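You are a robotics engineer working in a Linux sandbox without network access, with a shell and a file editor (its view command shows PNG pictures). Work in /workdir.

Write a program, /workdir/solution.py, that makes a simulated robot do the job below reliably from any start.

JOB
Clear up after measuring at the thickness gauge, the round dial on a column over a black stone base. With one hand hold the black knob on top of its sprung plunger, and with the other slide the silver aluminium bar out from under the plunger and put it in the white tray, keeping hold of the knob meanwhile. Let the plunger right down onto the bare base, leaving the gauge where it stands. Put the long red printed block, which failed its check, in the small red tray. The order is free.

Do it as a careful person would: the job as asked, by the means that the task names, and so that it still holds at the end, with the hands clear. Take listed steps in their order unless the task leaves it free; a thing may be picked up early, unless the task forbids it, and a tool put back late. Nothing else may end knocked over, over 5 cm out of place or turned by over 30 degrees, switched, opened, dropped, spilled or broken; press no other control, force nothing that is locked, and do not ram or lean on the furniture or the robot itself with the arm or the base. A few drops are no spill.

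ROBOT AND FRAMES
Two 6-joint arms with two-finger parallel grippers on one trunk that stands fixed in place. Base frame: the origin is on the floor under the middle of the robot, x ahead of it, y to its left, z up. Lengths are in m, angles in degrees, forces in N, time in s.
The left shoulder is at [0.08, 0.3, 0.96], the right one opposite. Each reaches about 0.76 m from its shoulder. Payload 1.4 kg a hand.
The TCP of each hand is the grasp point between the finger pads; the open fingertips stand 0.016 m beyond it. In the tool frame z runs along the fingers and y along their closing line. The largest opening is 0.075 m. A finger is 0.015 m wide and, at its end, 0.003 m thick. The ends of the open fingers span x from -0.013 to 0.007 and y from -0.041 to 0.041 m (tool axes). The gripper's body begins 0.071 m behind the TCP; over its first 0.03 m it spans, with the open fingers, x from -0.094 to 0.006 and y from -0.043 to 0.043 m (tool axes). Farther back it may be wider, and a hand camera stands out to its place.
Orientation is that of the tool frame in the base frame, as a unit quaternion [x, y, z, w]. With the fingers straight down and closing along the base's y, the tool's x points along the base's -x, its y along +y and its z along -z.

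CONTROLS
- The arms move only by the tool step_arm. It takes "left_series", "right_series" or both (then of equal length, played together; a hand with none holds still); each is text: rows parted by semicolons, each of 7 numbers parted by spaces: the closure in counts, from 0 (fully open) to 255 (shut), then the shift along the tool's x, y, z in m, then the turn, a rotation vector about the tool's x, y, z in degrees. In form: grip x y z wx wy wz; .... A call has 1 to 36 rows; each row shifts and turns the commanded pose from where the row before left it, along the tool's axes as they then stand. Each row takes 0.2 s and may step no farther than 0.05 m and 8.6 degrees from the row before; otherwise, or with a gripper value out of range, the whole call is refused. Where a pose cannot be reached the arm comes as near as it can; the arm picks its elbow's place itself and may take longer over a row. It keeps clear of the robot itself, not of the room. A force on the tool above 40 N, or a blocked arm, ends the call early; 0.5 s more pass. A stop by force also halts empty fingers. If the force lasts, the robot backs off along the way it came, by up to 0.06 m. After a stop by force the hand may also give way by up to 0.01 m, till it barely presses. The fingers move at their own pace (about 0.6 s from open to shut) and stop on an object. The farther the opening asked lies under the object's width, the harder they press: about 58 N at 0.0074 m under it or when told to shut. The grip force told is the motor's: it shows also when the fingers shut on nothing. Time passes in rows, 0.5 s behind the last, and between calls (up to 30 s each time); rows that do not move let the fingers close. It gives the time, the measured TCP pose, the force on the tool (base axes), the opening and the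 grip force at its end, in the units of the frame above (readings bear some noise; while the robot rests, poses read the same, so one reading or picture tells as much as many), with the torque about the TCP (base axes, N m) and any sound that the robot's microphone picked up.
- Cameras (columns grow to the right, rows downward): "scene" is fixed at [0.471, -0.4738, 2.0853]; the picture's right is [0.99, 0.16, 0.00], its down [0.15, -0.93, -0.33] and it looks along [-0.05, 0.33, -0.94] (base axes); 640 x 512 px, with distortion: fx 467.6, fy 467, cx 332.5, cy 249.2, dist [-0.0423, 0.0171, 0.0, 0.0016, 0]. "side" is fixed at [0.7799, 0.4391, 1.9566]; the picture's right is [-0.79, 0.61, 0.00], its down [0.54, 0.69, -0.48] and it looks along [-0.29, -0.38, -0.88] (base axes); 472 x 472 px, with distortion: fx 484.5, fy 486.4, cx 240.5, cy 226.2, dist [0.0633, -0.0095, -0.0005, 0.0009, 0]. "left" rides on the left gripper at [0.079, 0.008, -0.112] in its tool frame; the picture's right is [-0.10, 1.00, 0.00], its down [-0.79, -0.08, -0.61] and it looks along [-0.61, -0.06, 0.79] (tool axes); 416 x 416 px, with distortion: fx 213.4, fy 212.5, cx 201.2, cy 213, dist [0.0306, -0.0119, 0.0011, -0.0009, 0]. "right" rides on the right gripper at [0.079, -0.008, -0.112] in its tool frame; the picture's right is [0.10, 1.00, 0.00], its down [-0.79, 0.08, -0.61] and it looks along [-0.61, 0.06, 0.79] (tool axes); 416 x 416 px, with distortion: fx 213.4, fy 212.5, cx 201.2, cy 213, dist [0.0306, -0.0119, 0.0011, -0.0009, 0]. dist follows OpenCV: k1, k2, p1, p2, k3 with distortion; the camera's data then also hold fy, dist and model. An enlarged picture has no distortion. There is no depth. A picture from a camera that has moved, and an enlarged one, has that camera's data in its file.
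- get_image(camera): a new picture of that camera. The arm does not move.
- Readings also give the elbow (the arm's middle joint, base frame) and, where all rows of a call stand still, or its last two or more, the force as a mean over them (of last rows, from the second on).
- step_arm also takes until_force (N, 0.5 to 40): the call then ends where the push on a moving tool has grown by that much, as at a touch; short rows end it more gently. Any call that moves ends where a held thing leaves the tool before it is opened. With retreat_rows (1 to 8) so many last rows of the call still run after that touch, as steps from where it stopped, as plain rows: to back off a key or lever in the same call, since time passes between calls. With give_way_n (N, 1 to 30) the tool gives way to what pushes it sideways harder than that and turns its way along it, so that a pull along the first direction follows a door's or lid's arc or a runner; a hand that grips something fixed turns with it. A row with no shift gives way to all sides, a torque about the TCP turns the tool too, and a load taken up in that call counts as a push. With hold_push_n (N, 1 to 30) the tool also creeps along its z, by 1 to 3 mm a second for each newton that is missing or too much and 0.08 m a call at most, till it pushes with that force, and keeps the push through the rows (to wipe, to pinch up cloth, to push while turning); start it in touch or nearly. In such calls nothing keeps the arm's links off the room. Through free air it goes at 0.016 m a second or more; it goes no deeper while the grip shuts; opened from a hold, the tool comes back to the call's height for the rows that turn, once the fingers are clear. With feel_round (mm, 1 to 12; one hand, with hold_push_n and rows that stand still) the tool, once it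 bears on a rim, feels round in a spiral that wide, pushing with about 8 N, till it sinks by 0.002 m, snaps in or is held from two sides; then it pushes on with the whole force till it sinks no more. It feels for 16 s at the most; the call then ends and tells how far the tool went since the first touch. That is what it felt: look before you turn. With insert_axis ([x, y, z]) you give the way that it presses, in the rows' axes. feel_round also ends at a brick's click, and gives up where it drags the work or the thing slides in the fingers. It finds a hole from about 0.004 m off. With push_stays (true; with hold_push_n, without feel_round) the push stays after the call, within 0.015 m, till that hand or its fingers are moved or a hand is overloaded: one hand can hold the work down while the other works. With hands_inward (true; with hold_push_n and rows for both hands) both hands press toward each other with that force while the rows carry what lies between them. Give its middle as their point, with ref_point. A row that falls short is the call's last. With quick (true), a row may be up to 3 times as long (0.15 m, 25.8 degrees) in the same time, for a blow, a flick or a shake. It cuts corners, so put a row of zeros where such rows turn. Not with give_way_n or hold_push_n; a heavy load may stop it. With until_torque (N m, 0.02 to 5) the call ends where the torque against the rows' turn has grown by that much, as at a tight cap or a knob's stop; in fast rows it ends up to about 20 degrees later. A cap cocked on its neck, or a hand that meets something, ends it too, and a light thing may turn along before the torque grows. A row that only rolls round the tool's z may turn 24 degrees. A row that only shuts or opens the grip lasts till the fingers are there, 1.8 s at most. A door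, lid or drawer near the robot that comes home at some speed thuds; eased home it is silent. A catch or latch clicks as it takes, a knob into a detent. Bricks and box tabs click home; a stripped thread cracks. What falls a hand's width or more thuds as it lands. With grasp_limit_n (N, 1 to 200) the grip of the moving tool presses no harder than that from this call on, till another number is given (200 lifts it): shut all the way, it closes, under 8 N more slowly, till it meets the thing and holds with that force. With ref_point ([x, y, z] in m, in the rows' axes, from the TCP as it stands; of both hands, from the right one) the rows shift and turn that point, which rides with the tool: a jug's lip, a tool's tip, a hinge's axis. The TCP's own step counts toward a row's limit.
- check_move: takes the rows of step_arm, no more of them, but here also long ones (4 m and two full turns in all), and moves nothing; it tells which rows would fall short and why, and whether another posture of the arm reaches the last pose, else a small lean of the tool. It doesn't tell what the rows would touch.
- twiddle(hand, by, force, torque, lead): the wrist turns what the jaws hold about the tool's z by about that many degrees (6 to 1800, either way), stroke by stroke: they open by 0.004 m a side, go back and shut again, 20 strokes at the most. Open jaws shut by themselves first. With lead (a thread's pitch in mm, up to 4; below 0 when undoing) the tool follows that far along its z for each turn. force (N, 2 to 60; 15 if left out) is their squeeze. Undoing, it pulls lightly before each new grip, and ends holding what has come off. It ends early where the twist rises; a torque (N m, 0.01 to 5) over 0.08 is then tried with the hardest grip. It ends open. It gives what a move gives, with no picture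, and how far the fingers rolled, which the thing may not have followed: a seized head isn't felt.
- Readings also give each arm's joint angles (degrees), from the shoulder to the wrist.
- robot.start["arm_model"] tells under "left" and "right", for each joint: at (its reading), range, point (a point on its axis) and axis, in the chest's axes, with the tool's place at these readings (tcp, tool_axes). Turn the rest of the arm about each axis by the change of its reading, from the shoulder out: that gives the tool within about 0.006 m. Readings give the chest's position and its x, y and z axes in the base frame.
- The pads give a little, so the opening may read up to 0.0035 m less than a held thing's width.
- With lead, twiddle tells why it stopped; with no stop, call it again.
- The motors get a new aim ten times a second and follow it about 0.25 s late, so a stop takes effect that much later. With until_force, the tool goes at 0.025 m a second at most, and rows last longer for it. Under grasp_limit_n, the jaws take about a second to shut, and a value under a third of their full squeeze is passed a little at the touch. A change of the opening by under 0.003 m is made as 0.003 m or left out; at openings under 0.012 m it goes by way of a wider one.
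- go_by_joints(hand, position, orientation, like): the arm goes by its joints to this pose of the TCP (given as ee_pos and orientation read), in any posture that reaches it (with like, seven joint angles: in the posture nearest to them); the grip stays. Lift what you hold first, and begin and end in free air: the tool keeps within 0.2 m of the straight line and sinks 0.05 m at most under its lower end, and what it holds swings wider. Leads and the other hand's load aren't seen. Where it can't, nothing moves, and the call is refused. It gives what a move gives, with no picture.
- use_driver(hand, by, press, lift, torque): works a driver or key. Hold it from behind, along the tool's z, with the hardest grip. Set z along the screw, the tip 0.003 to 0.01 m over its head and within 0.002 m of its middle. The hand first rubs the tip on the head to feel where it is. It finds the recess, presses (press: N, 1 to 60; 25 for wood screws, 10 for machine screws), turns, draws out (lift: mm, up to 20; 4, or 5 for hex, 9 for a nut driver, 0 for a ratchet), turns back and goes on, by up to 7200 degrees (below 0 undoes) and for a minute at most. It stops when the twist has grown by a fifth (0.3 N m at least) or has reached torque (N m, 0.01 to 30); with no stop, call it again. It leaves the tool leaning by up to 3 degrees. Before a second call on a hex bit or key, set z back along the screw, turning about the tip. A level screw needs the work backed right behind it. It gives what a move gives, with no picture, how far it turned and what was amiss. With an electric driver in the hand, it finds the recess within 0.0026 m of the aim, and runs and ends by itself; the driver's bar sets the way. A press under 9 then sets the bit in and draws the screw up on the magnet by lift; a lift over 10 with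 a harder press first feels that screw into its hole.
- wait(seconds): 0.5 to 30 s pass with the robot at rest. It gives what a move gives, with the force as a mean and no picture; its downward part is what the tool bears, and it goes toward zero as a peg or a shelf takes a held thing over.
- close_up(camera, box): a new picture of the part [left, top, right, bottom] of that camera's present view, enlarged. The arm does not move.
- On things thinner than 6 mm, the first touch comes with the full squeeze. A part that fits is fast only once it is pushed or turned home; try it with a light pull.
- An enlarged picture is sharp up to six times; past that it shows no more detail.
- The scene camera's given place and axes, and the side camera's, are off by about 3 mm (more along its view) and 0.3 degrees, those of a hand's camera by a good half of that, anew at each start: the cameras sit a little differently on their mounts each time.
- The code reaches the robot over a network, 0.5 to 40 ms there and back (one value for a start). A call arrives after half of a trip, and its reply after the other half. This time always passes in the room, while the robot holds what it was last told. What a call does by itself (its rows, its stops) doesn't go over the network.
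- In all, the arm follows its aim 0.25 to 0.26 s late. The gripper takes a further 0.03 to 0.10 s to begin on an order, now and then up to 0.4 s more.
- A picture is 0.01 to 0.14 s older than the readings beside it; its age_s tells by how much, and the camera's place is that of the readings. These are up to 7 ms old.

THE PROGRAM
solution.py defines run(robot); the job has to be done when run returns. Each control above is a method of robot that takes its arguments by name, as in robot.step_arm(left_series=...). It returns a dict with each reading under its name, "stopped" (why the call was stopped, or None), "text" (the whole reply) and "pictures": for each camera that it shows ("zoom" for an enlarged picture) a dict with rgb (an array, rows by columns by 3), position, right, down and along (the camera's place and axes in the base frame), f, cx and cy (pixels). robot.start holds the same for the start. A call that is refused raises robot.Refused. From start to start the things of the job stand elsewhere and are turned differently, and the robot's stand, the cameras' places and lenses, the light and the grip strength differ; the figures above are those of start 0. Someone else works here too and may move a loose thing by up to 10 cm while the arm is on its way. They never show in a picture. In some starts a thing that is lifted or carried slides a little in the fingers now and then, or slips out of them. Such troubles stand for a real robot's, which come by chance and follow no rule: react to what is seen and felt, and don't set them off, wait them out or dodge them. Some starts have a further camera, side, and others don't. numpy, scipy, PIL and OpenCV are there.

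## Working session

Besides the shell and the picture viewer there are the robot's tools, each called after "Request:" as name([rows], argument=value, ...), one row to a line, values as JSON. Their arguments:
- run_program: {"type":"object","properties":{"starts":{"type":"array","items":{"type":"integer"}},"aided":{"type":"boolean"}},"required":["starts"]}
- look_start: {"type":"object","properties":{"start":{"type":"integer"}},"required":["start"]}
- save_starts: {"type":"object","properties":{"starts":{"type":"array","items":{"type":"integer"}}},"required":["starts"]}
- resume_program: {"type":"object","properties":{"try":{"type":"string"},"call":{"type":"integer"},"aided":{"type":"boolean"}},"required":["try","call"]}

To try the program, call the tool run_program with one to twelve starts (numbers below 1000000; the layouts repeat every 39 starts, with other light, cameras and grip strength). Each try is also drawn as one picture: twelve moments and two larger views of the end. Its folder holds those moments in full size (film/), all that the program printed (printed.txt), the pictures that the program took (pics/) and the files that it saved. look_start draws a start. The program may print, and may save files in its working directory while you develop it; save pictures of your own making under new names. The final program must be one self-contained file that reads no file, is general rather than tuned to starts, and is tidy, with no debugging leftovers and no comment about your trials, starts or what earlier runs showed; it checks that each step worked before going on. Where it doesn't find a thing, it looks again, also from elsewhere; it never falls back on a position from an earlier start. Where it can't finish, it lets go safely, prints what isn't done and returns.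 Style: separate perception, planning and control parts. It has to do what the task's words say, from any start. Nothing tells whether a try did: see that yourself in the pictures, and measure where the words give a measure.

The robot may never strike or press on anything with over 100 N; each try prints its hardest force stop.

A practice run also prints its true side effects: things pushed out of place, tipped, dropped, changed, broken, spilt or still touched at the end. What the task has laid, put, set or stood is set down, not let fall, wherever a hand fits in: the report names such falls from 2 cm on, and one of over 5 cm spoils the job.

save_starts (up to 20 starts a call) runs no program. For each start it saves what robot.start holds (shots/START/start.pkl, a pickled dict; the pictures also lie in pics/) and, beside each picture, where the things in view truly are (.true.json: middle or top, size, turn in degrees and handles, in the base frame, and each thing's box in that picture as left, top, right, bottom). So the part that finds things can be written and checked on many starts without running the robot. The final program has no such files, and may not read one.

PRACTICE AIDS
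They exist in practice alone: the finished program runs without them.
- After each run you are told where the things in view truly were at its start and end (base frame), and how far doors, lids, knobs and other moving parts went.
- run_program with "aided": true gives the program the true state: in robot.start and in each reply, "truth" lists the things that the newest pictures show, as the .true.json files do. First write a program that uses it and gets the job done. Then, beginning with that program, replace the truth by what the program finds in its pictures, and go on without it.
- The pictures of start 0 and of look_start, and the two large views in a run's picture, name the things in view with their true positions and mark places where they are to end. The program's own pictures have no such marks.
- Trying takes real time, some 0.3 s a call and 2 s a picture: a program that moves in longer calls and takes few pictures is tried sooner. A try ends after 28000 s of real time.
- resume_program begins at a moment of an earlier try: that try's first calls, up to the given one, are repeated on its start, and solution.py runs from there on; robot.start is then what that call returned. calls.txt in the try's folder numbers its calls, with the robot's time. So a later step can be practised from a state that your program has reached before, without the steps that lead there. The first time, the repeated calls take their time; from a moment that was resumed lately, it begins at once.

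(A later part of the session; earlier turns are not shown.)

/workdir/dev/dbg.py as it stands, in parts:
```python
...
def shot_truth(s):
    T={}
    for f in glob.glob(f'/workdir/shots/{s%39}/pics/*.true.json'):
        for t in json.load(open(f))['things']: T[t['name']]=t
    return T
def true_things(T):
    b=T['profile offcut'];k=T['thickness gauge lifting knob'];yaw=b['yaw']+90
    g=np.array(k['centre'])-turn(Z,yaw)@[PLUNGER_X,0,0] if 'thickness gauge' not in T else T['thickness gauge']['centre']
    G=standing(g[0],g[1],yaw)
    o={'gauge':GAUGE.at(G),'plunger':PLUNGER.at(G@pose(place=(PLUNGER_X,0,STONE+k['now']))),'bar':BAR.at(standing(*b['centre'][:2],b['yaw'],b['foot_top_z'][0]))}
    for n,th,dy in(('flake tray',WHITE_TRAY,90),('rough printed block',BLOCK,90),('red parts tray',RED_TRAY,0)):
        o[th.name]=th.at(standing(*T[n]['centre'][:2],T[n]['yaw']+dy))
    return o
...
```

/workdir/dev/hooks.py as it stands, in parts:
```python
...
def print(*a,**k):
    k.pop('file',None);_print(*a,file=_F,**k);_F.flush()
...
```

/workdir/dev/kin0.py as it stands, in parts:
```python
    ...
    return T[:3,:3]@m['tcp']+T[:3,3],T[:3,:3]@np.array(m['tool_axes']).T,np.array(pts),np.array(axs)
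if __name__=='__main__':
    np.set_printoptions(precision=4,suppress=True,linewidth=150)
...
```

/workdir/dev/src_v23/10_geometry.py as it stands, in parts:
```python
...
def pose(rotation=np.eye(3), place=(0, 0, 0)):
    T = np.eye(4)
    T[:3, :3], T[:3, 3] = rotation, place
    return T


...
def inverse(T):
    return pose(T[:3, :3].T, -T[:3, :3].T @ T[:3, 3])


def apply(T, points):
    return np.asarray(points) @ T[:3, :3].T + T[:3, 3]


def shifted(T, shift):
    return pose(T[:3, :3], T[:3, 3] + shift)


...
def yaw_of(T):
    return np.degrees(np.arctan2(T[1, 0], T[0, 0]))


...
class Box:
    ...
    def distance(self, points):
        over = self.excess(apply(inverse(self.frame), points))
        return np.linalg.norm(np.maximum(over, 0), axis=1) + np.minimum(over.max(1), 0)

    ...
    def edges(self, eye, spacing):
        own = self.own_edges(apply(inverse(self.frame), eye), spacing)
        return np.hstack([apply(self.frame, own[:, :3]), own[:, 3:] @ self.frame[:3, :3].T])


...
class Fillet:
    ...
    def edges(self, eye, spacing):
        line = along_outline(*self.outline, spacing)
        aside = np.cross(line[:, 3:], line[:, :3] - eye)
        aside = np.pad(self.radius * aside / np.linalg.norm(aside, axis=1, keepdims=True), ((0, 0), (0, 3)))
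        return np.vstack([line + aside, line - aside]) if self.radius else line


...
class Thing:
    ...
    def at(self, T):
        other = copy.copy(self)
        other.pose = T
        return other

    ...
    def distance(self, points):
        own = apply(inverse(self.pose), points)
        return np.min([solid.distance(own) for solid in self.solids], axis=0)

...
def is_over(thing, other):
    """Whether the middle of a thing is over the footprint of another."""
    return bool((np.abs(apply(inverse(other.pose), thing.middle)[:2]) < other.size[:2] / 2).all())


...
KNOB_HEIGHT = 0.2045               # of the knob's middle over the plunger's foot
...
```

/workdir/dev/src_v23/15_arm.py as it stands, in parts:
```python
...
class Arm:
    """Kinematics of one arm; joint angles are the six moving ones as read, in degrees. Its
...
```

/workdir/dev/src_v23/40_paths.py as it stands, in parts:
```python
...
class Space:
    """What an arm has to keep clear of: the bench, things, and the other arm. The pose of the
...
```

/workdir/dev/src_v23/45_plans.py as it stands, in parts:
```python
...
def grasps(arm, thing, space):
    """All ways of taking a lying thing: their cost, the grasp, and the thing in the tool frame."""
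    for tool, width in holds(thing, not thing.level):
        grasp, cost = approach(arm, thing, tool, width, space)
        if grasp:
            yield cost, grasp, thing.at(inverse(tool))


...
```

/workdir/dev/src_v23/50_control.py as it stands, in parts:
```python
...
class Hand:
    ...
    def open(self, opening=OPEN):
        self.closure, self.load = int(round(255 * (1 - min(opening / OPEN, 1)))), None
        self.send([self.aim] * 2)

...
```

```bash
cd /workdir/dev; cat > m2.py <<'EOF'
from dbg import *
L=Arm('left');R=Arm('right')
rows=[]
for s in range(39):
    th=true_things(shot_truth(s))
    k=apply(th['plunger'].pose,KNOB_HEIGHT*Z);b=th['bar']
    ends=[b.middle+sg*0.06*b.pose[:3,0] for sg in(-1,1)]
    d=lambda a,p:np.linalg.norm((p-a.root)[:2])
    print(s,'knob',k[:2].round(3),'gyaw %.0f'%yaw_of(th['gauge'].pose),'L %.3f R %.3f'%(d(L,k),d(R,k)),'bar end L %.3f R %.3f'%(min(d(L,e) for e in ends),min(d(R,e) for e in ends)),
      'white L %.2f R %.2f'%(d(L,th['white tray'].middle),d(R,th['white tray'].middle)),'block L %.2f R %.2f'%(d(L,th['block'].middle),d(R,th['block'].middle)),'red L %.2f R %.2f'%(d(L,th['red tray'].middle),d(R,th['red tray'].middle)))
EOF
export OMP_NUM_THREADS=1; PYTHONPATH=.:$PYTHONPATH python m2.py
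```

```text
0 knob [ 0.497 -0.02 ] gyaw 0 L 0.542 R 0.519 bar end L 0.508 R 0.498 white L 0.50 R 0.78 block L 0.76 R 0.43 red L 0.95 R 0.56
1 knob [0.547 0.03 ] gyaw 0 L 0.557 R 0.588 bar end L 0.531 R 0.566 white L 0.52 R 0.78 block L 0.68 R 0.60 red L 0.88 R 0.67
2 knob [ 0.497 -0.02 ] gyaw 0 L 0.542 R 0.519 bar end L 0.508 R 0.498 white L 0.54 R 0.73 block L 0.81 R 0.57 red L 0.90 R 0.56
3 knob [ 0.497 -0.02 ] gyaw 0 L 0.542 R 0.519 bar end L 0.508 R 0.498 white L 0.49 R 0.74 block L 0.82 R 0.62 red L 0.82 R 0.48
4 knob [ 0.547 -0.32 ] gyaw 0 L 0.788 R 0.487 bar end L 0.738 R 0.495 white L 0.78 R 0.66 block L 1.05 R 0.63 red L 1.16 R 0.70
5 knob [0.497 0.08 ] gyaw 0 L 0.489 R 0.579 bar end L 0.467 R 0.552 white L 0.50 R 0.79 block L 0.77 R 0.51 red L 0.75 R 0.42
6 knob [0.497 0.08 ] gyaw 0 L 0.489 R 0.579 bar end L 0.467 R 0.552 white L 0.50 R 0.77 block L 0.59 R 0.50 red L 0.88 R 0.55
7 knob [ 0.497 -0.37 ] gyaw 0 L 0.800 R 0.443 bar end L 0.745 R 0.442 white L 0.79 R 0.60 block L 1.08 R 0.67 red L 1.15 R 0.68
8 knob [0.497 0.03 ] gyaw 0 L 0.514 R 0.548 bar end L 0.485 R 0.523 white L 0.53 R 0.75 block L 0.66 R 0.49 red L 0.86 R 0.53
9 knob [0.497 0.03 ] gyaw 0 L 0.514 R 0.548 bar end L 0.485 R 0.523 white L 0.54 R 0.76 block L 0.74 R 0.54 red L 0.90 R 0.51
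10 knob [ 0.514 -0.331] gyaw -45 L 0.777 R 0.455 bar end L 0.774 R 0.428 white L 0.90 R 0.72 block L 0.88 R 0.36 red L 1.05 R 0.51
11 knob [0.497 0.03 ] gyaw 0 L 0.514 R 0.548 bar end L 0.485 R 0.523 white L 0.58 R 0.77 block L 0.68 R 0.59 red L 0.87 R 0.52
12 knob [0.497 0.03 ] gyaw 0 L 0.514 R 0.548 bar end L 0.485 R 0.523 white L 0.58 R 0.87 block L 0.71 R 0.49 red L 0.82 R 0.48
13 knob [ 0.656 -0.401] gyaw -45 L 0.920 R 0.604 bar end L 0.922 R 0.581 white L 0.94 R 0.77 block L 1.04 R 0.52 red L 1.18 R 0.66
14 knob [ 0.497 -0.02 ] gyaw 0 L 0.542 R 0.519 bar end L 0.508 R 0.498 white L 0.47 R 0.78 block L 0.73 R 0.53 red L 0.92 R 0.53
15 knob [0.497 0.08 ] gyaw 0 L 0.489 R 0.579 bar end L 0.467 R 0.552 white L 0.47 R 0.82 block L 0.70 R 0.62 red L 0.79 R 0.49
16 knob [0.547 0.08 ] gyaw 0 L 0.534 R 0.618 bar end L 0.514 R 0.592 white L 0.51 R 0.86 block L 0.71 R 0.53 red L 0.81 R 0.65
17 knob [ 0.597 -0.37 ] gyaw 0 L 0.859 R 0.542 bar end L 0.809 R 0.542 white L 0.70 R 0.64 block L 1.16 R 0.74 red L 1.17 R 0.69
18 knob [0.497 0.03 ] gyaw 0 L 0.514 R 0.548 bar end L 0.485 R 0.523 white L 0.63 R 0.79 block L 0.68 R 0.52 red L 0.79 R 0.55
19 knob [ 0.497 -0.02 ] gyaw 0 L 0.542 R 0.519 bar end L 0.508 R 0.498 white L 0.53 R 0.75 block L 0.88 R 0.59 red L 0.77 R 0.55
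20 knob [0.497 0.03 ] gyaw 0 L 0.514 R 0.548 bar end L 0.485 R 0.523 white L 0.51 R 0.85 block L 0.72 R 0.48 red L 0.80 R 0.47
21 knob [0.497 0.03 ] gyaw 0 L 0.514 R 0.548 bar end L 0.485 R 0.523 white L 0.51 R 0.86 block L 0.76 R 0.64 red L 0.87 R 0.61
22 knob [0.547 0.03 ] gyaw 0 L 0.557 R 0.588 bar end L 0.531 R 0.566 white L 0.62 R 0.91 block L 0.68 R 0.52 red L 0.92 R 0.59
23 knob [0.547 0.03 ] gyaw 0 L 0.557 R 0.588 bar end L 0.531 R 0.566 white L 0.59 R 0.89 block L 0.78 R 0.60 red L 0.93 R 0.65
24 knob [0.547 0.03 ] gyaw 0 L 0.557 R 0.588 bar end L 0.531 R 0.566 white L 0.56 R 0.76 block L 0.71 R 0.56 red L 0.95 R 0.61
25 knob [0.497 0.03 ] gyaw 0 L 0.514 R 0.548 bar end L 0.485 R 0.523 white L 0.48 R 0.80 block L 0.63 R 0.45 red L 0.80 R 0.58
26 knob [ 0.497 -0.02 ] gyaw 0 L 0.542 R 0.519 bar end L 0.508 R 0.498 white L 0.46 R 0.74 block L 0.74 R 0.53 red L 0.90 R 0.57
27 knob [0.547 0.03 ] gyaw 0 L 0.557 R 0.588 bar end L 0.531 R 0.566 white L 0.56 R 0.81 block L 0.75 R 0.54 red L 0.96 R 0.63
28 knob [ 0.497 -0.02 ] gyaw 0 L 0.542 R 0.519 bar end L 0.508 R 0.498 white L 0.52 R 0.80 block L 0.72 R 0.49 red L 0.91 R 0.56
29 knob [0.497 0.08 ] gyaw 0 L 0.489 R 0.579 bar end L 0.467 R 0.552 white L 0.60 R 0.81 block L 0.67 R 0.53 red L 0.85 R 0.55
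30 knob [ 0.585 -0.26 ] gyaw -45 L 0.767 R 0.526 bar end L 0.774 R 0.494 white L 0.82 R 0.75 block L 0.95 R 0.52 red L 0.96 R 0.41
31 knob [0.497 0.03 ] gyaw 0 L 0.514 R 0.548 bar end L 0.485 R 0.523 white L 0.48 R 0.77 block L 0.75 R 0.42 red L 0.82 R 0.55
32 knob [ 0.547 -0.32 ] gyaw 0 L 0.788 R 0.487 bar end L 0.738 R 0.495 white L 0.65 R 0.61 block L 0.95 R 0.54 red L 1.17 R 0.72
33 knob [0.497 0.03 ] gyaw 0 L 0.514 R 0.548 bar end L 0.485 R 0.523 white L 0.57 R 0.80 block L 0.75 R 0.47 red L 0.90 R 0.54
34 knob [ 0.497 -0.02 ] gyaw 0 L 0.542 R 0.519 bar end L 0.508 R 0.498 white L 0.56 R 0.80 block L 0.73 R 0.56 red L 0.88 R 0.56
35 knob [0.547 0.08 ] gyaw 0 L 0.534 R 0.618 bar end L 0.514 R 0.592 white L 0.49 R 0.73 block L 0.70 R 0.49 red L 0.91 R 0.56
36 knob [0.547 0.08 ] gyaw 0 L 0.534 R 0.618 bar end L 0.514 R 0.592 white L 0.63 R 0.95 block L 0.82 R 0.68 red L 0.86 R 0.60
37 knob [0.497 0.03 ] gyaw 0 L 0.514 R 0.548 bar end L 0.485 R 0.523 white L 0.49 R 0.84 block L 0.67 R 0.51 red L 0.88 R 0.48
38 knob [ 0.547 -0.02 ] gyaw 0 L 0.583 R 0.562 bar end L 0.552 R 0.543 white L 0.61 R 0.84 block L 0.87 R 0.66 red L 0.92 R 0.64
```

```bash
cd /workdir/dev; cat src/30_eyes.py; cat src/25_search.py
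```

```text
# ======================================================================================
# Perception: where the hands and the things truly are
# ======================================================================================

ERROR_SPREAD = np.array([0.7, 0.7, 0.5, 3.0, 1.8, 1.8] + [0.0035] * 3 + [0.6] * 3)
ERROR_DRIFT = np.array([0.3, 0.3, 0.3, 0.8, 0.9, 0.7] + [0.0025] * 3 + [0.4] * 3)
FIRM_SEAT = np.array([0.0015, 0.0004, 0.0015, 0.5, 2, 0.5])    # play of a held thing, in the tool's axes
LOOSE_SEAT = np.array([0.008, 0.0005, 0.008, 0.7, 5, 0.7])
SLIPS = ((0, 0), (-10, 0), (10, 0), (-20, 0), (20, 0), (0, 0.018), (0, -0.018))     # its tilts and slides
SURPRISING, MOVED = 4, 0.01        # an arm seems off by so many spreads: allow that things were moved by so much
LIKELY, SURE, CERTAIN, BEYOND_DOUBT = 0.4, 0.5, 0.62, 0.78     # shares of a thing's edges that a picture bears out


class Calibration:
    """A Kalman filter over the errors of one arm, which drift as its posture changes. In the first
    posture, q, the shift of the arm makes up for what the joints' offsets do to the TCP."""

    def __init__(self, side, q):
        self.arm, self.posture = Arm(side), q
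        ties = np.eye(12)
        ties[6:9, :6] = -self.slopes(q)[:3, :6]
        self.covariance = ties @ np.diag(ERROR_SPREAD ** 2) @ ties.T
        self.prior = self.arm, self.posture, self.covariance
        self.mount = None          # correction of the camera's place, in the tool frame

    def unlearn(self):
        self.arm, self.posture, self.covariance = self.prior

    def slopes(self, q):
        """How the tool shifts and turns with each error."""
        here = self.arm.tool(q)
        others = (Arm(self.arm.side, self.arm.errors + step) for step in np.diag(0.01 * ERROR_SPREAD))
        return np.array([np.concatenate(difference(here, arm.tool(q))) for arm in others]).T / (0.01 * ERROR_SPREAD)

    def doubt(self, q):
        """Six shifts and turns by which the tool may be off in this posture."""
        travelled = np.linalg.norm(q - self.posture)
        self.covariance = self.covariance + np.diag(ERROR_DRIFT ** 2) * min(0.06 + travelled / 60, 1.5)
        self.posture, slopes = q, self.slopes(q)
        return np.linalg.cholesky(slopes @ self.covariance @ slopes.T)

    def learn(self, true_pose, doubt, remaining):
        """Takes in a measured pose of the tool, and the covariance that remains of the doubt."""
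        gain = self.covariance @ self.slopes(self.posture).T @ np.linalg.inv(doubt @ doubt.T)
        for _ in range(4):
            miss = np.concatenate(difference(self.arm.tool(self.posture), true_pose))
            self.arm = Arm(self.arm.side, self.arm.errors + gain @ miss)
        self.covariance = self.covariance - gain @ doubt @ (np.eye(6) - remaining) @ (gain @ doubt).T


def plunger_on(T, height):
    """The plunger of a gauge, with its foot at a height over the base."""
    return PLUNGER.at(T @ standing(PLUNGER_X, 0, 0, STONE + height))


def gauge_with_parts(T):
    """The gauge as after measuring: the bar lies across the base, under the plunger."""
    return [GAUGE.at(T), plunger_on(T, BAR.size[2]), BAR.at(T @ standing(PLUNGER_X + 0.003, 0, 90, STONE))]


def own_freedoms(things, spread):
    """How things may lie other than thought. The first stands on the bench; the others lie on
    or in it, and go along with it."""
    groups = []
    for k, thing in enumerate(things[1:], 1):
        along, across = thing.pose[:3, 0], thing.pose[:3, 1]
        if thing.name == "plunger":
            groups.append(Freedoms([k], thing.middle, np.r_[2 * spread * Z, 0, 0, 0]))
        elif things[0].name == "gauge" and lies_on(thing, things[0]):
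            groups.append(Freedoms([k], thing.middle, [np.r_[6 * spread * along, 0, 0, 0],
                                                       np.r_[spread / 2 * across, 0, 0, 0], np.r_[0, 0, 0, 2 * Z]]))
        else:
            groups.append(floating([k], thing.middle, 2 * spread, 1500 * spread))
    return groups + [sliding(range(len(things)), things[0].middle, spread, 500 * spread)]


def shows_through(picture, thing, trays):
    """The share of the edges of trays behind a thing that the picture shows all the same."""
    bare, behind = (Fit(picture, trays, [], front).refined(np.zeros(0), (1.5,)) for front in ([], [thing]))
    return (bare.support @ bare.seen - behind.support @ behind.seen) / (bare.seen.sum() - behind.seen.sum() + 20)


def fit_resting(picture, guesses, others):
    """The likeliest way in which a thing rests, or None; the first guess may settle it. Edges
    that the trays among the other things account for do not count."""
    trays, masked = [other for other in others if len(other.walls)], copy.deepcopy(picture)
    for column, row in Fit(picture, trays, []).linearised(np.zeros(0), 2)[0].round().astype(int).tolist():
        cv2.circle(masked.covered, (column, row), 2, 1, -1)
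    fits = []
    for guess in guesses:
        level = Freedoms([0], guess.middle, np.diag([0.005, 0.005, 0.001, 0.7, 0.7, 5]))
        fit = likeliest(masked, [guess], level if guess.level else floating([0], guess.middle, 0.003, 4), others)
        found = fit.things[0]
        if found.level == guess.level and shows_through(picture, found, trays) < SURE:
            if guess is guesses[0] and fit.support[0] - fit.clash > BEYOND_DOUBT:
                return fit
            fits.append((colour_share(picture, found), fit))
    least = max([0.5, *(share - 0.15 for share, _ in fits)])
    return max((fit for share, fit in fits if share > least), key=lambda fit: fit.evidence, default=None)


class Eyes:
    """Keeps the poses of the things, by name, and brings them up to date from pictures."""

    def __init__(self, rig):
        self.rig, self.things = rig, {}
        self.doubted = set()       # names of the things that may have gone from their poses
        self.witnesses = {}        # of each thing: the cameras that can make it out where it is
        self.homes = {}            # of each thing: where it was first seen
        self.handled = set()       # names of the trays that a hand may have moved
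        self.bench = None          # pose of the bench's front edge
        self.overhead = [camera for camera in ("scene", "side") if camera in rig.robot.start["pictures"]]

    def __getitem__(self, kind):
        return self.things[kind.name]

    def knows(self, kind):
        return kind.name in self.things

    def trusts(self, kind):
        return self.knows(kind) and kind.name not in self.doubted

    def keep(self, *things):
        self.things.update({thing.name: thing for thing in things})
        self.doubted -= {thing.name for thing in things}

    def doubt(self, kind):
        self.doubted.add(kind.name)

    def forget(self, *kinds):
        for kind in kinds:
            self.things.pop(kind.name, None)

    def others(self, *kinds):
        return [thing for name, thing in self.things.items() if name not in [kind.name for kind in kinds]]

    def home(self, tray):
        """Where a tray belongs. Unless it has been moved, by whomever, its latest pose tells that best."""
        now = self[tray].pose
        first = min((self.homes[tray.name] @ pose(turn(Z, yaw)) for yaw in (0, 180)), key=lambda T: apart(T, now)[1])
        return first if tray.name in self.handled or 0.03 < apart(first, now)[0] < 0.12 else now

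    def gauge_parts(self):
        return [GAUGE, PLUNGER] + [BAR] * (self.knows(BAR) and lies_on(self[BAR], self[GAUGE]))

    def bearers(self, kind):
        """A list of the one thing that this lies on or in, or leans against; empty on the bare bench."""
        return bearers(self[kind], self.others(kind, PLUNGER))

    def placed(self, picture, camera):
        """Puts a hand's camera where it truly is, for a picture that has it where it is read."""
        hand = self.rig.hands.get(camera)
        if hand:
            mount = pose() if hand.calibration.mount is None else hand.calibration.mount
            picture.move(hand.pose @ mount @ inverse(hand.read_pose))
        return picture

    def frame(self, camera, points, margin):
        """The part of a camera's view that holds the points, with a margin round them."""
        whole = Picture(self.rig.robot.start["pictures"][camera])
        if camera in self.rig.hands:
            hand = self.rig.hands[camera]
            whole.move(hand.read_pose @ inverse(hand.first_pose))
        if points is None:
            return [0, 0, *whole.size.tolist()]
        uv = self.placed(whole, camera).project(points)
        span = np.ptp(uv, axis=0) + 2 * margin * whole.f / max(np.median(whole.depth(points)), 0.1)
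        size = whole.size * np.clip((span / whole.size).max(), 0.2, 1)
        corner = np.clip((uv.min(0) + uv.max(0) - size) / 2, 0, whole.size - size)
        return np.concatenate([corner, corner + size]).astype(int).tolist()

    def picture(self, camera, points=None, margin=0.0):
        """A close-up of some points, or the whole view, with what the robot covers in it marked."""
        reply = self.rig.robot.close_up(camera=camera, box=self.frame(camera, points, margin))
        picture = self.placed(Picture(reply["pictures"]["zoom"]), camera)
        for side, hand in self.rig.hands.items():
            for finger in (-1, 1):
                points = apply(hand.pose, finger_points(FINGER, hand.opening, finger))
                if (picture.depth(points) > 0.02).all():
                    picture.fill(picture.covered, points)
            body = carried(hand.pose, PALM) if side == camera else hand.spheres() + (0, 0, 0, 0.008)
            for *centre, radius in body[picture.depth(body[:, :3]) > 0.04]:
                column, row = picture.project(np.array(centre)).astype(int).tolist()
                cv2.circle(picture.covered, (column, row), int(radius * picture.f / picture.depth(centre)), 1, -1)
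        picture.covered = cv2.dilate(picture.covered, np.ones((7, 7), np.uint8))
        return picture

    def blockers(self, things):
        return self.others(*things) + [hand.held for hand in self.rig.hands.values() if hand.load]

    def exposed(self, camera, thing):
        """Whether a fixed camera has a thing in view, past the robot."""
        whole, corners = Picture(self.rig.robot.start["pictures"][camera]), thing.corners()
        spheres = np.vstack([hand.spheres() for hand in self.rig.hands.values()])
        spans = np.linalg.norm(whole.project(corners)[:, None] - whole.project(spheres[:, :3]), axis=2)
        free = (spans > (spheres[:, 3] + 0.01) * whole.f / whole.depth(spheres[:, :3])).all(1)
        return (free & whole.shows(corners)).mean() > 0.8

    def examine(self, camera, guess):
        """Fits a thing in a close-up. Gives it, back on the bench, with its parts, and how sure that is.
        The slant of a hand's camera is told by that of the thing."""
        things = gauge_with_parts(guess.pose) if guess.name == GAUGE.name else [guess]
        picture = self.picture(camera, np.vstack([thing.corners() for thing in things]), 0.034)
        errors = (0.004, 0.15) if camera in self.overhead else (0.005, 2.0)
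        freedoms = own_freedoms(things, 0.008) + [floating(range(len(things)), picture.eye, *errors)]
        fit = Fit(picture, things, freedoms, self.blockers(things)).solved()
        first, sight = fit.things[0], fit.things[0].middle - picture.eye
        if camera not in self.overhead:
            sight = Rotation.align_vectors([Z], [first.pose[:3, 2]])[0].apply(sight)
        place = picture.eye + sight * (guess.middle[2] - picture.eye[2]) / sight[2]
        levelled = standing(*place[:2], yaw_of(first.pose), guess.pose[2, 3]) @ inverse(first.pose)
        sure = fit.support @ fit.seen / max(fit.seen.sum(), 1) - fit.clash - overflow(picture, first, fit.blockers)
        sure *= min(fit.seen[0] / 60, colour_share(picture, first) / 0.6, 1)
        if guess.name == BLOCK.name and sure > SURE:
            hollow = Fit(picture, [RED_TRAY.at(first.pose)], [floating([0], first.middle, 0.004, 2)]).solved()
            sure *= hollow.support[0] < SURE
        return [thing.at(levelled @ thing.pose) for thing in fit.things], sure

    def search(self, kind, camera):
        """Looks for a thing all over the bench, where most of it would be in view and there is room for it."""
        picture, best, surest = self.picture(camera), None, SURE
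        known = [other for other in self.others(kind, PLUNGER) if self.trusts(other)]

        def taken(thing):
            return any(np.linalg.norm((thing.middle - other.middle)[:2]) < 0.03
                       or other.name == GAUGE.name and overlap([other], [thing]) > 0.012 for other in known)

        for guess in (guess for shape in stances(kind) for guess in candidates(picture, shape, self.bench, 8)):
            if not taken(guess) and open_share(picture, guess, known) > 0.6:
                things, sure = self.examine(camera, guess)
                if sure > surest and not taken(things[0]):
                    best, surest = things, sure
                if surest > CERTAIN:
                    break
        if best:
            self.keep(*best)
            self.witnesses[kind.name] = {camera}
            self.homes.setdefault(kind.name, best[0].pose)
        return bool(best)

    def confirm(self, kind):
        """Checks from above that a thing is where it was. Unless it is in doubt, it is taken to
        have stayed while the robot hides it from its witnesses."""
        cameras = [camera for camera in self.overhead if self.knows(kind) and self.exposed(camera, self[kind])]
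        fits = {camera: self.examine(camera, self[kind]) for camera in cameras}
        sightings = {camera: things for camera, (things, sure) in fits.items() if sure > SURE}
        witnesses = self.witnesses.get(kind.name, set(self.overhead))
        if sightings:
            self.witnesses[kind.name] = witnesses.difference(cameras).union(sightings)
            things = next(iter(sightings.values()))
            if not self.trusts(kind) or apart(things[0].pose, self[kind].pose)[0] > 0.015:
                self.keep(*things)
        elif witnesses.intersection(cameras):
            self.doubt(kind)
        return self.trusts(kind)

    def find(self, kind):
        return self.confirm(kind) or any(self.search(kind, camera) for camera in self.overhead)

    def measure_mount(self, hand):
        """Finds from the open fingers how the hand's camera sits."""
        fingers = FINGERS.at(hand.pose)
        picture = self.picture(hand.side, apply(hand.pose, np.vstack([wire.points for wire in FINGERS.solids])), 0.005)
        picture.covered[:] = 0
        fit = Fit(picture, [fingers], [floating([0], picture.eye, 0.0012, 0.12)]).solved()
        if fit.score > LIKELY:
            hand.calibration.mount = inverse(fit.things[0].pose) @ hand.pose

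    def measure_load(self, hand, picture):
        """Finds how the load sits in the fingers; it may have slid or tipped in them."""
        here, held = hand.pose, hand.held
        pad, across = apply(here, PAD), here[:3, 1]
        firm, loose = (Freedoms([0], pad, np.kron(np.eye(2), here[:3, :3].T) * play[:, None])
                       for play in (FIRM_SEAT, LOOSE_SEAT))
        fit = likeliest(picture, [held], firm, self.others())
        if fit.support[0] < BEYOND_DOUBT:
            guesses = [held.at(shifted(swivel(pad, tilt, across) @ held.pose, slide * np.cross(across, Z)))
                       for tilt, slide in SLIPS]
            slipped = likeliest(picture, guesses, loose, self.others())
            if slipped.support[0] > SURE and slipped.evidence > fit.evidence + 8:
                fit = slipped
        if fit.support[0] > LIKELY:
            hand.load = held.at(inverse(here) @ fit.things[0].pose)

    def look(self, hand, *kinds, spread=0.002):
        """Measures with the hand's camera where the hand truly is beside these things, how they
        lie, and how its load sits. Gives those of them that the picture bears out."""
        if hand.calibration.mount is None and hand.opening > OPEN - 0.001:
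            self.measure_mount(hand)
        things, load = [self[kind] for kind in kinds], [hand.held] if hand.load else []
        here, doubt = hand.pose, hand.calibration.doubt(hand.joints)
        errors = Freedoms(range(len(things)), here[:3, 3], doubt.T)
        margin = 0.01 + 2 * np.linalg.norm(doubt[:3], axis=1).max()
        picture = self.picture(hand.side, np.vstack([thing.corners() for thing in things + load]), margin)
        if load:
            self.measure_load(hand, picture)
        for play in (spread, MOVED):
            fit = Fit(picture, things, own_freedoms(things, play) + [errors], self.blockers(things)).solved()
            if fit.support[0] < LIKELY or np.linalg.norm(fit.amounts[-6:]) < SURPRISING:
                break
        least = SURE if kinds[0].name in (BLOCK.name, BAR.name) else LIKELY
        least += overflow(picture, fit.things[0], fit.blockers)
        if fit.seen[0] < 30 or fit.support[0] < least or colour_share(picture, fit.things[0], load) < 0.5:
            return []
        error = errors.motion(fit.amounts[-6:])
        hand.calibration.learn(inverse(error) @ here, doubt, np.linalg.inv(fit.certainty)[-6:, -6:])
        seen = [k for k in range(len(things)) if fit.support[k] > LIKELY]
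        self.keep(*(fit.things[k].at(inverse(error) @ fit.things[k].pose) for k in seen))
        return [kinds[k] for k in seen]

    def hangs_on(self, hand, tray, since):
        """Whether a tray has come along with the hand, which has risen from a pose."""
        guesses = [self[tray], tray.at(hand.pose @ inverse(since) @ self[tray].pose)]
        halfway = between(guesses[0].pose, guesses[1].pose, 0.5)[:3, 3]
        picture = self.picture(hand.side, np.vstack([guess.corners() for guess in guesses]), 0.005)
        fit = likeliest(picture, guesses, floating([0], halfway, 0.0025, 2), self.blockers([tray]))
        return fit.support[0] > LIKELY and fit.things[0].pose[2, 3] > halfway[2]

    def look_round(self, hand, kind, reach, least):
        """Whether the hand's camera finds a thing at rest within reach of its pose. On the bare
        bench it has to be certain; on or in another thing, it has to have the least support."""
        others = self.others(kind)
        guesses = list(resting_places(self[kind], others, reach))
        picture = self.picture(hand.side, np.vstack([guess.corners() for guess in guesses]), 0.005)
        fit = fit_resting(picture, guesses, others)
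        if fit and fit.evidence > 15:
            found = fit.things[0].resting(fit.start[0].pose[2, 3]) if fit.things[0].level else fit.things[0]
            if fit.support[0] > (least if bearers(found, others) else CERTAIN):
                self.keep(found)
                return True
        self.doubt(kind)
        return False


# ======================================================================================
# Perception: where in a picture a thing may be
# ======================================================================================

MAP_CORNER, MAP_CELLS, MAP_STEP = np.array([0.2, -0.96]), (360, 850), 0.002
SEARCH_RADIUS = 0.82               # from the nearer shoulder
SEARCH_DEPTH = 0.36                # from the bench's front edge


def likeness(rgb, colour):
    """How well each pixel goes with a colour, from 0 to 1. Glare may lighten black and red."""
    r, g, b = np.moveaxis(rgb.astype(np.float32) + 6, -1, 0)
    if colour == "red":
        return np.clip(((r - g - np.abs(g - b)) / (r + g) - 0.04) / 0.08, 0, 1)
    lightness = (r + g + b) / np.percentile(r + g + b, 70)
    greyness = np.clip((np.minimum(np.minimum(r, g), b) / np.maximum(np.maximum(r, g), b) - 0.55) / 0.15, 0, 1)
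    return greyness * (np.clip(1.5 - lightness, 0.5, 1) if colour == "black" else np.clip(lightness / 0.2 - 1, 0, 1))


def colour_share(picture, thing, in_front=()):
    """How well the middle of a thing's place in a picture goes with its colour."""
    mask = np.zeros_like(picture.covered)
    picture.fill(mask, thing.middle + 0.8 * (thing.corners() - thing.middle))
    for other in in_front:
        picture.fill(mask, other.corners(), 0)
    mask = (mask > 0) & (picture.covered == 0)
    return likeness(picture.rgb, thing.colour)[mask].mean() if mask.any() else 0.0


def overflow(picture, thing, others):
    """What is taken off the block's support because its colour goes on beyond its outline."""
    if thing.name != BLOCK.name:
        return 0.0
    band, own = np.zeros_like(picture.covered), thing.solids[0].corners() - thing.size[2] / 2 * Z
    for margin, value in ((0.012, 1), (0.003, 0)):
        picture.fill(band, thing.middle + (own + margin * np.sign(own)) @ thing.pose[:3, :3].T, value)
    for other in others:
        if other.colour == thing.colour:
            picture.fill(band, other.corners(), 0)
    band = (band > 0) & (picture.covered == 0)
    return 1.5 * likeness(picture.rgb, thing.colour)[band].mean() if band.any() else 0.0


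def open_share(picture, thing, others):
    """The share of a thing's edges that neither the robot nor other things would hide."""
    points = thing.edges(picture.eye, 0.003)[0]
    points = points[~thing.hides(picture.eye, points)]
    return np.all([picture.shows(points)] + [~other.hides(picture.eye, points) for other in others], axis=0).mean()


def rectangles(picture, thing, height, bench, count):
    """Poses on the bench at which the picture shows the thing's footprint at the given height."""
    cells = np.dstack(np.meshgrid(*map(np.arange, MAP_CELLS)))
    ground = np.dstack([MAP_CORNER + MAP_STEP * cells, np.full(cells.shape[:2], BENCH + height)])
    uv = picture.project(ground)
    visible = picture.shows(ground.reshape(-1, 3)).reshape(cells.shape[:2])
    view = Picture(dict(rgb=sample(picture.rgb, uv), position=Z, right=X, down=Y, along=Z, f=1, cx=0, cy=0))
    field = view.edge_field(1.5) * visible[..., None]
    half = thing.size[:2] / 2
    coloured = sample(likeness(picture.rgb, thing.colour), uv) * visible
    weight = np.minimum(cv2.blur(coloured, (int(2 * half[1] / MAP_STEP),) * 2) / 0.7, 1)
    weight *= np.hypot(ground[..., 0] - 0.08, np.abs(ground[..., 1]) - 0.3) < SEARCH_RADIUS
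    if bench is not None:
        depth = apply(inverse(bench), ground)[..., 0]
        weight *= (depth > 0.005) & (depth < SEARCH_DEPTH)

    outline = along_outline(*half, 0.003, 0, MAP_STEP)
    reach = int(np.hypot(*half) / MAP_STEP) + 2
    best, best_yaw = np.zeros_like(coloured), np.zeros_like(coloured)
    for yaw in np.arange(-90, 90, 90 / int(reach * 0.6)):
        points, directions = (part @ turn(Z, yaw).T for part in np.hsplit(outline, 2))
        column, row = np.round(points[:, :2] / MAP_STEP + reach).astype(int).T
        angle = 2 * np.arctan2(directions[:, 0], -directions[:, 1])
        kernel = np.zeros((2 * reach + 1, 2 * reach + 1, 2), np.float32)
        np.add.at(kernel, (row, column), np.stack([np.cos(angle), np.sin(angle)], 1) / len(outline))
        match = sum(cv2.filter2D(field[..., k], -1, kernel[..., k]) for k in (0, 1))
        best_yaw[match > best] = yaw
        best = np.maximum(best, match)

    best *= weight
    found = []
    while len(found) < count and best.max() > 0.08:
        row, column = np.unravel_index(best.argmax(), best.shape)
        found.append(standing(*ground[row, column, :2], best_yaw[row, column]))
        cv2.circle(best, (int(column), int(row)), 4, 0, -1)
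    return found


def candidates(picture, thing, bench, count):
    """The likeliest few places of a thing on the bench."""
    rated = []
    for T in rectangles(picture, thing, brim(thing), bench, 80):
        fit = Fit(picture, [thing.at(T)], [sliding([0], T[:3, 3], 0.005, 3)])
        fit = fit.refined(fit.amounts, (1.5, 1.0))
        rated.append((fit.score * min(colour_share(picture, fit.things[0]) / 0.7, 1), fit.things[0]))
    best = []
    for _, found in sorted(rated, key=lambda pair: -pair[0]):
        if all(apart(found.pose, other.pose)[0] > 0.025 for other in best):
            best.append(found)
    return best[:count]


def settled(things, supports):
    """Things as they come to rest, let down where they are, on the bench and on what stands there."""
    def cells(points):
        return np.clip(2 * (points[..., :2] - MAP_CORNER) / MAP_STEP, 0, 2 * np.array(MAP_CELLS) - 1).astype(np.int32)

    heights = np.full(2 * np.flip(MAP_CELLS), BENCH)
    solids = [apply(support.pose, solid.corners()) for support in supports for solid in support.solids]
    for corners in sorted(solids, key=lambda corners: corners[:, 2].max()):
        if corners[:, 2].min() < BENCH + 0.01:
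            cv2.fillConvexPoly(heights, cv2.convexHull(cells(corners)), corners[:, 2].max())
    for thing in things:
        spread = [np.linspace(-side / 2, side / 2, int(side / 0.002) + 1) for side in thing.size[:2]]
        underside, tilt = np.array(list(itertools.product(*spread, [-thing.size[2] / 2]))), np.zeros(2)
        for step in (7, 1.2):
            tilts = tilt + step * np.array(list(itertools.product(range(-6, 7), repeat=2)))
            rotations = thing.resting().pose[:3, :3] @ Rotation.from_euler("YX", tilts, degrees=True).as_matrix()
            points = underside @ rotations.transpose(0, 2, 1) + (*thing.middle[:2], 0)
            column, row = np.moveaxis(cells(points), -1, 0)
            levels = (heights[row, column] - points[..., 2]).max(1)
            tilt, rotation = tilts[levels.argmin()], rotations[levels.argmin()]
        yield thing.at(pose(rotation, (*thing.middle[:2], levels.min())) @ pose(place=-thing.size[2] / 2 * Z))


def resting_places(thing, supports, reach):
    """Ways in which a thing may have come to rest within reach of where it was let go, the likeliest first."""
    flat = [bedded(thing, tray) for tray in supports if len(tray.walls) and is_over(thing, tray)]
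    start = (flat + [thing])[0].resting().pose
    moves = itertools.product((0, -1 / 3, 1 / 3, -2 / 3, 2 / 3, -1, 1), (0, -0.4, 0.4), (0, -400, 400))
    yield from flat
    places = [start @ standing(*reach * np.array(move), 0) for move in moves]
    yield from settled([shape.at(place) for shape in stances(thing) for place in places], supports)
```

```bash
cd /workdir/dev; cat > m3.py <<'EOF'
from dbg import *
import sys
part=int(sys.argv[1])
rng=np.random.default_rng(part)
def shift_of(th,name,bench):
    t=th[name];others=[o for k,o in th.items() if k!=name and k not in('plunger','bar')]
    while True:
        a=rng.uniform(0,2*np.pi);d=rng.uniform(0.04,0.1)
        m=t.at(shifted(t.pose,d*np.array([np.cos(a),np.sin(a),0])))
        pts=m.edges(Z,0.005)[0]
        if apply(inverse(bench),pts)[:,0].min()<0.01: continue
        if any(o.distance(pts).min()<0.015 or is_over(m,o) for o in others): continue
        return m
if __name__=='__main__':
  out=[]
  for s in range(part,39,2):
    th=true_things(shot_truth(s));bench=th['gauge'].pose@pose(place=-0.08*X)
    others=[t for k,t in th.items() if k!='block'];sp=Space(others,bench)
    res=[]
    for k in range(8):
        m=shift_of(th,'block',bench)
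        ok={}
        for side in('right','left'):
            g=next(grasps(Arm(side),m,sp),None);ok[side]=g is not None
            if g: break
        free=next(grasps(Arm('right'),m,Space([],bench)),None) is not None if not ok['right'] else True
        res.append('.' if ok['right'] else 'L' if ok['left'] else 'c' if free else 'X')
        out.append((s,m.pose,res[-1]))
    print(s,''.join(res),flush=True)
  pickle.dump(out,open(f'/tmp/m3_{part}.pkl','wb'))
EOF
export OMP_NUM_THREADS=1; (PYTHONPATH=.:$PYTHONPATH timeout 560 python m3.py 0 > /tmp/m3a.txt 2>&1 &  PYTHONPATH=.:$PYTHONPATH timeout 560 python m3.py 1 > /tmp/m3b.txt 2>&1; wait); sort -n /tmp/m3a.txt /tmp/m3b.txt | tr '\n' ';'
```

```text
0 ........;1 ........;2 ........;3 .X......;4 ........;5 ........;6 ........;7 cX.X....;8 ........;9 ........;10 ........;11 ........;12 ........;13 ........;14 ........;15 .c......;16 ........;17 XXXXX.X.;18 ........;19 ......X.;20 ........;21 ........;22 ........;23 ........;24 ........;25 ........;26 ........;27 ........;28 ........;29 ........;30 ........;31 ........;32 ........;33 ........;34 ........;35 ........;36 ...XX.X.;37 ........;38 ....X...;
```

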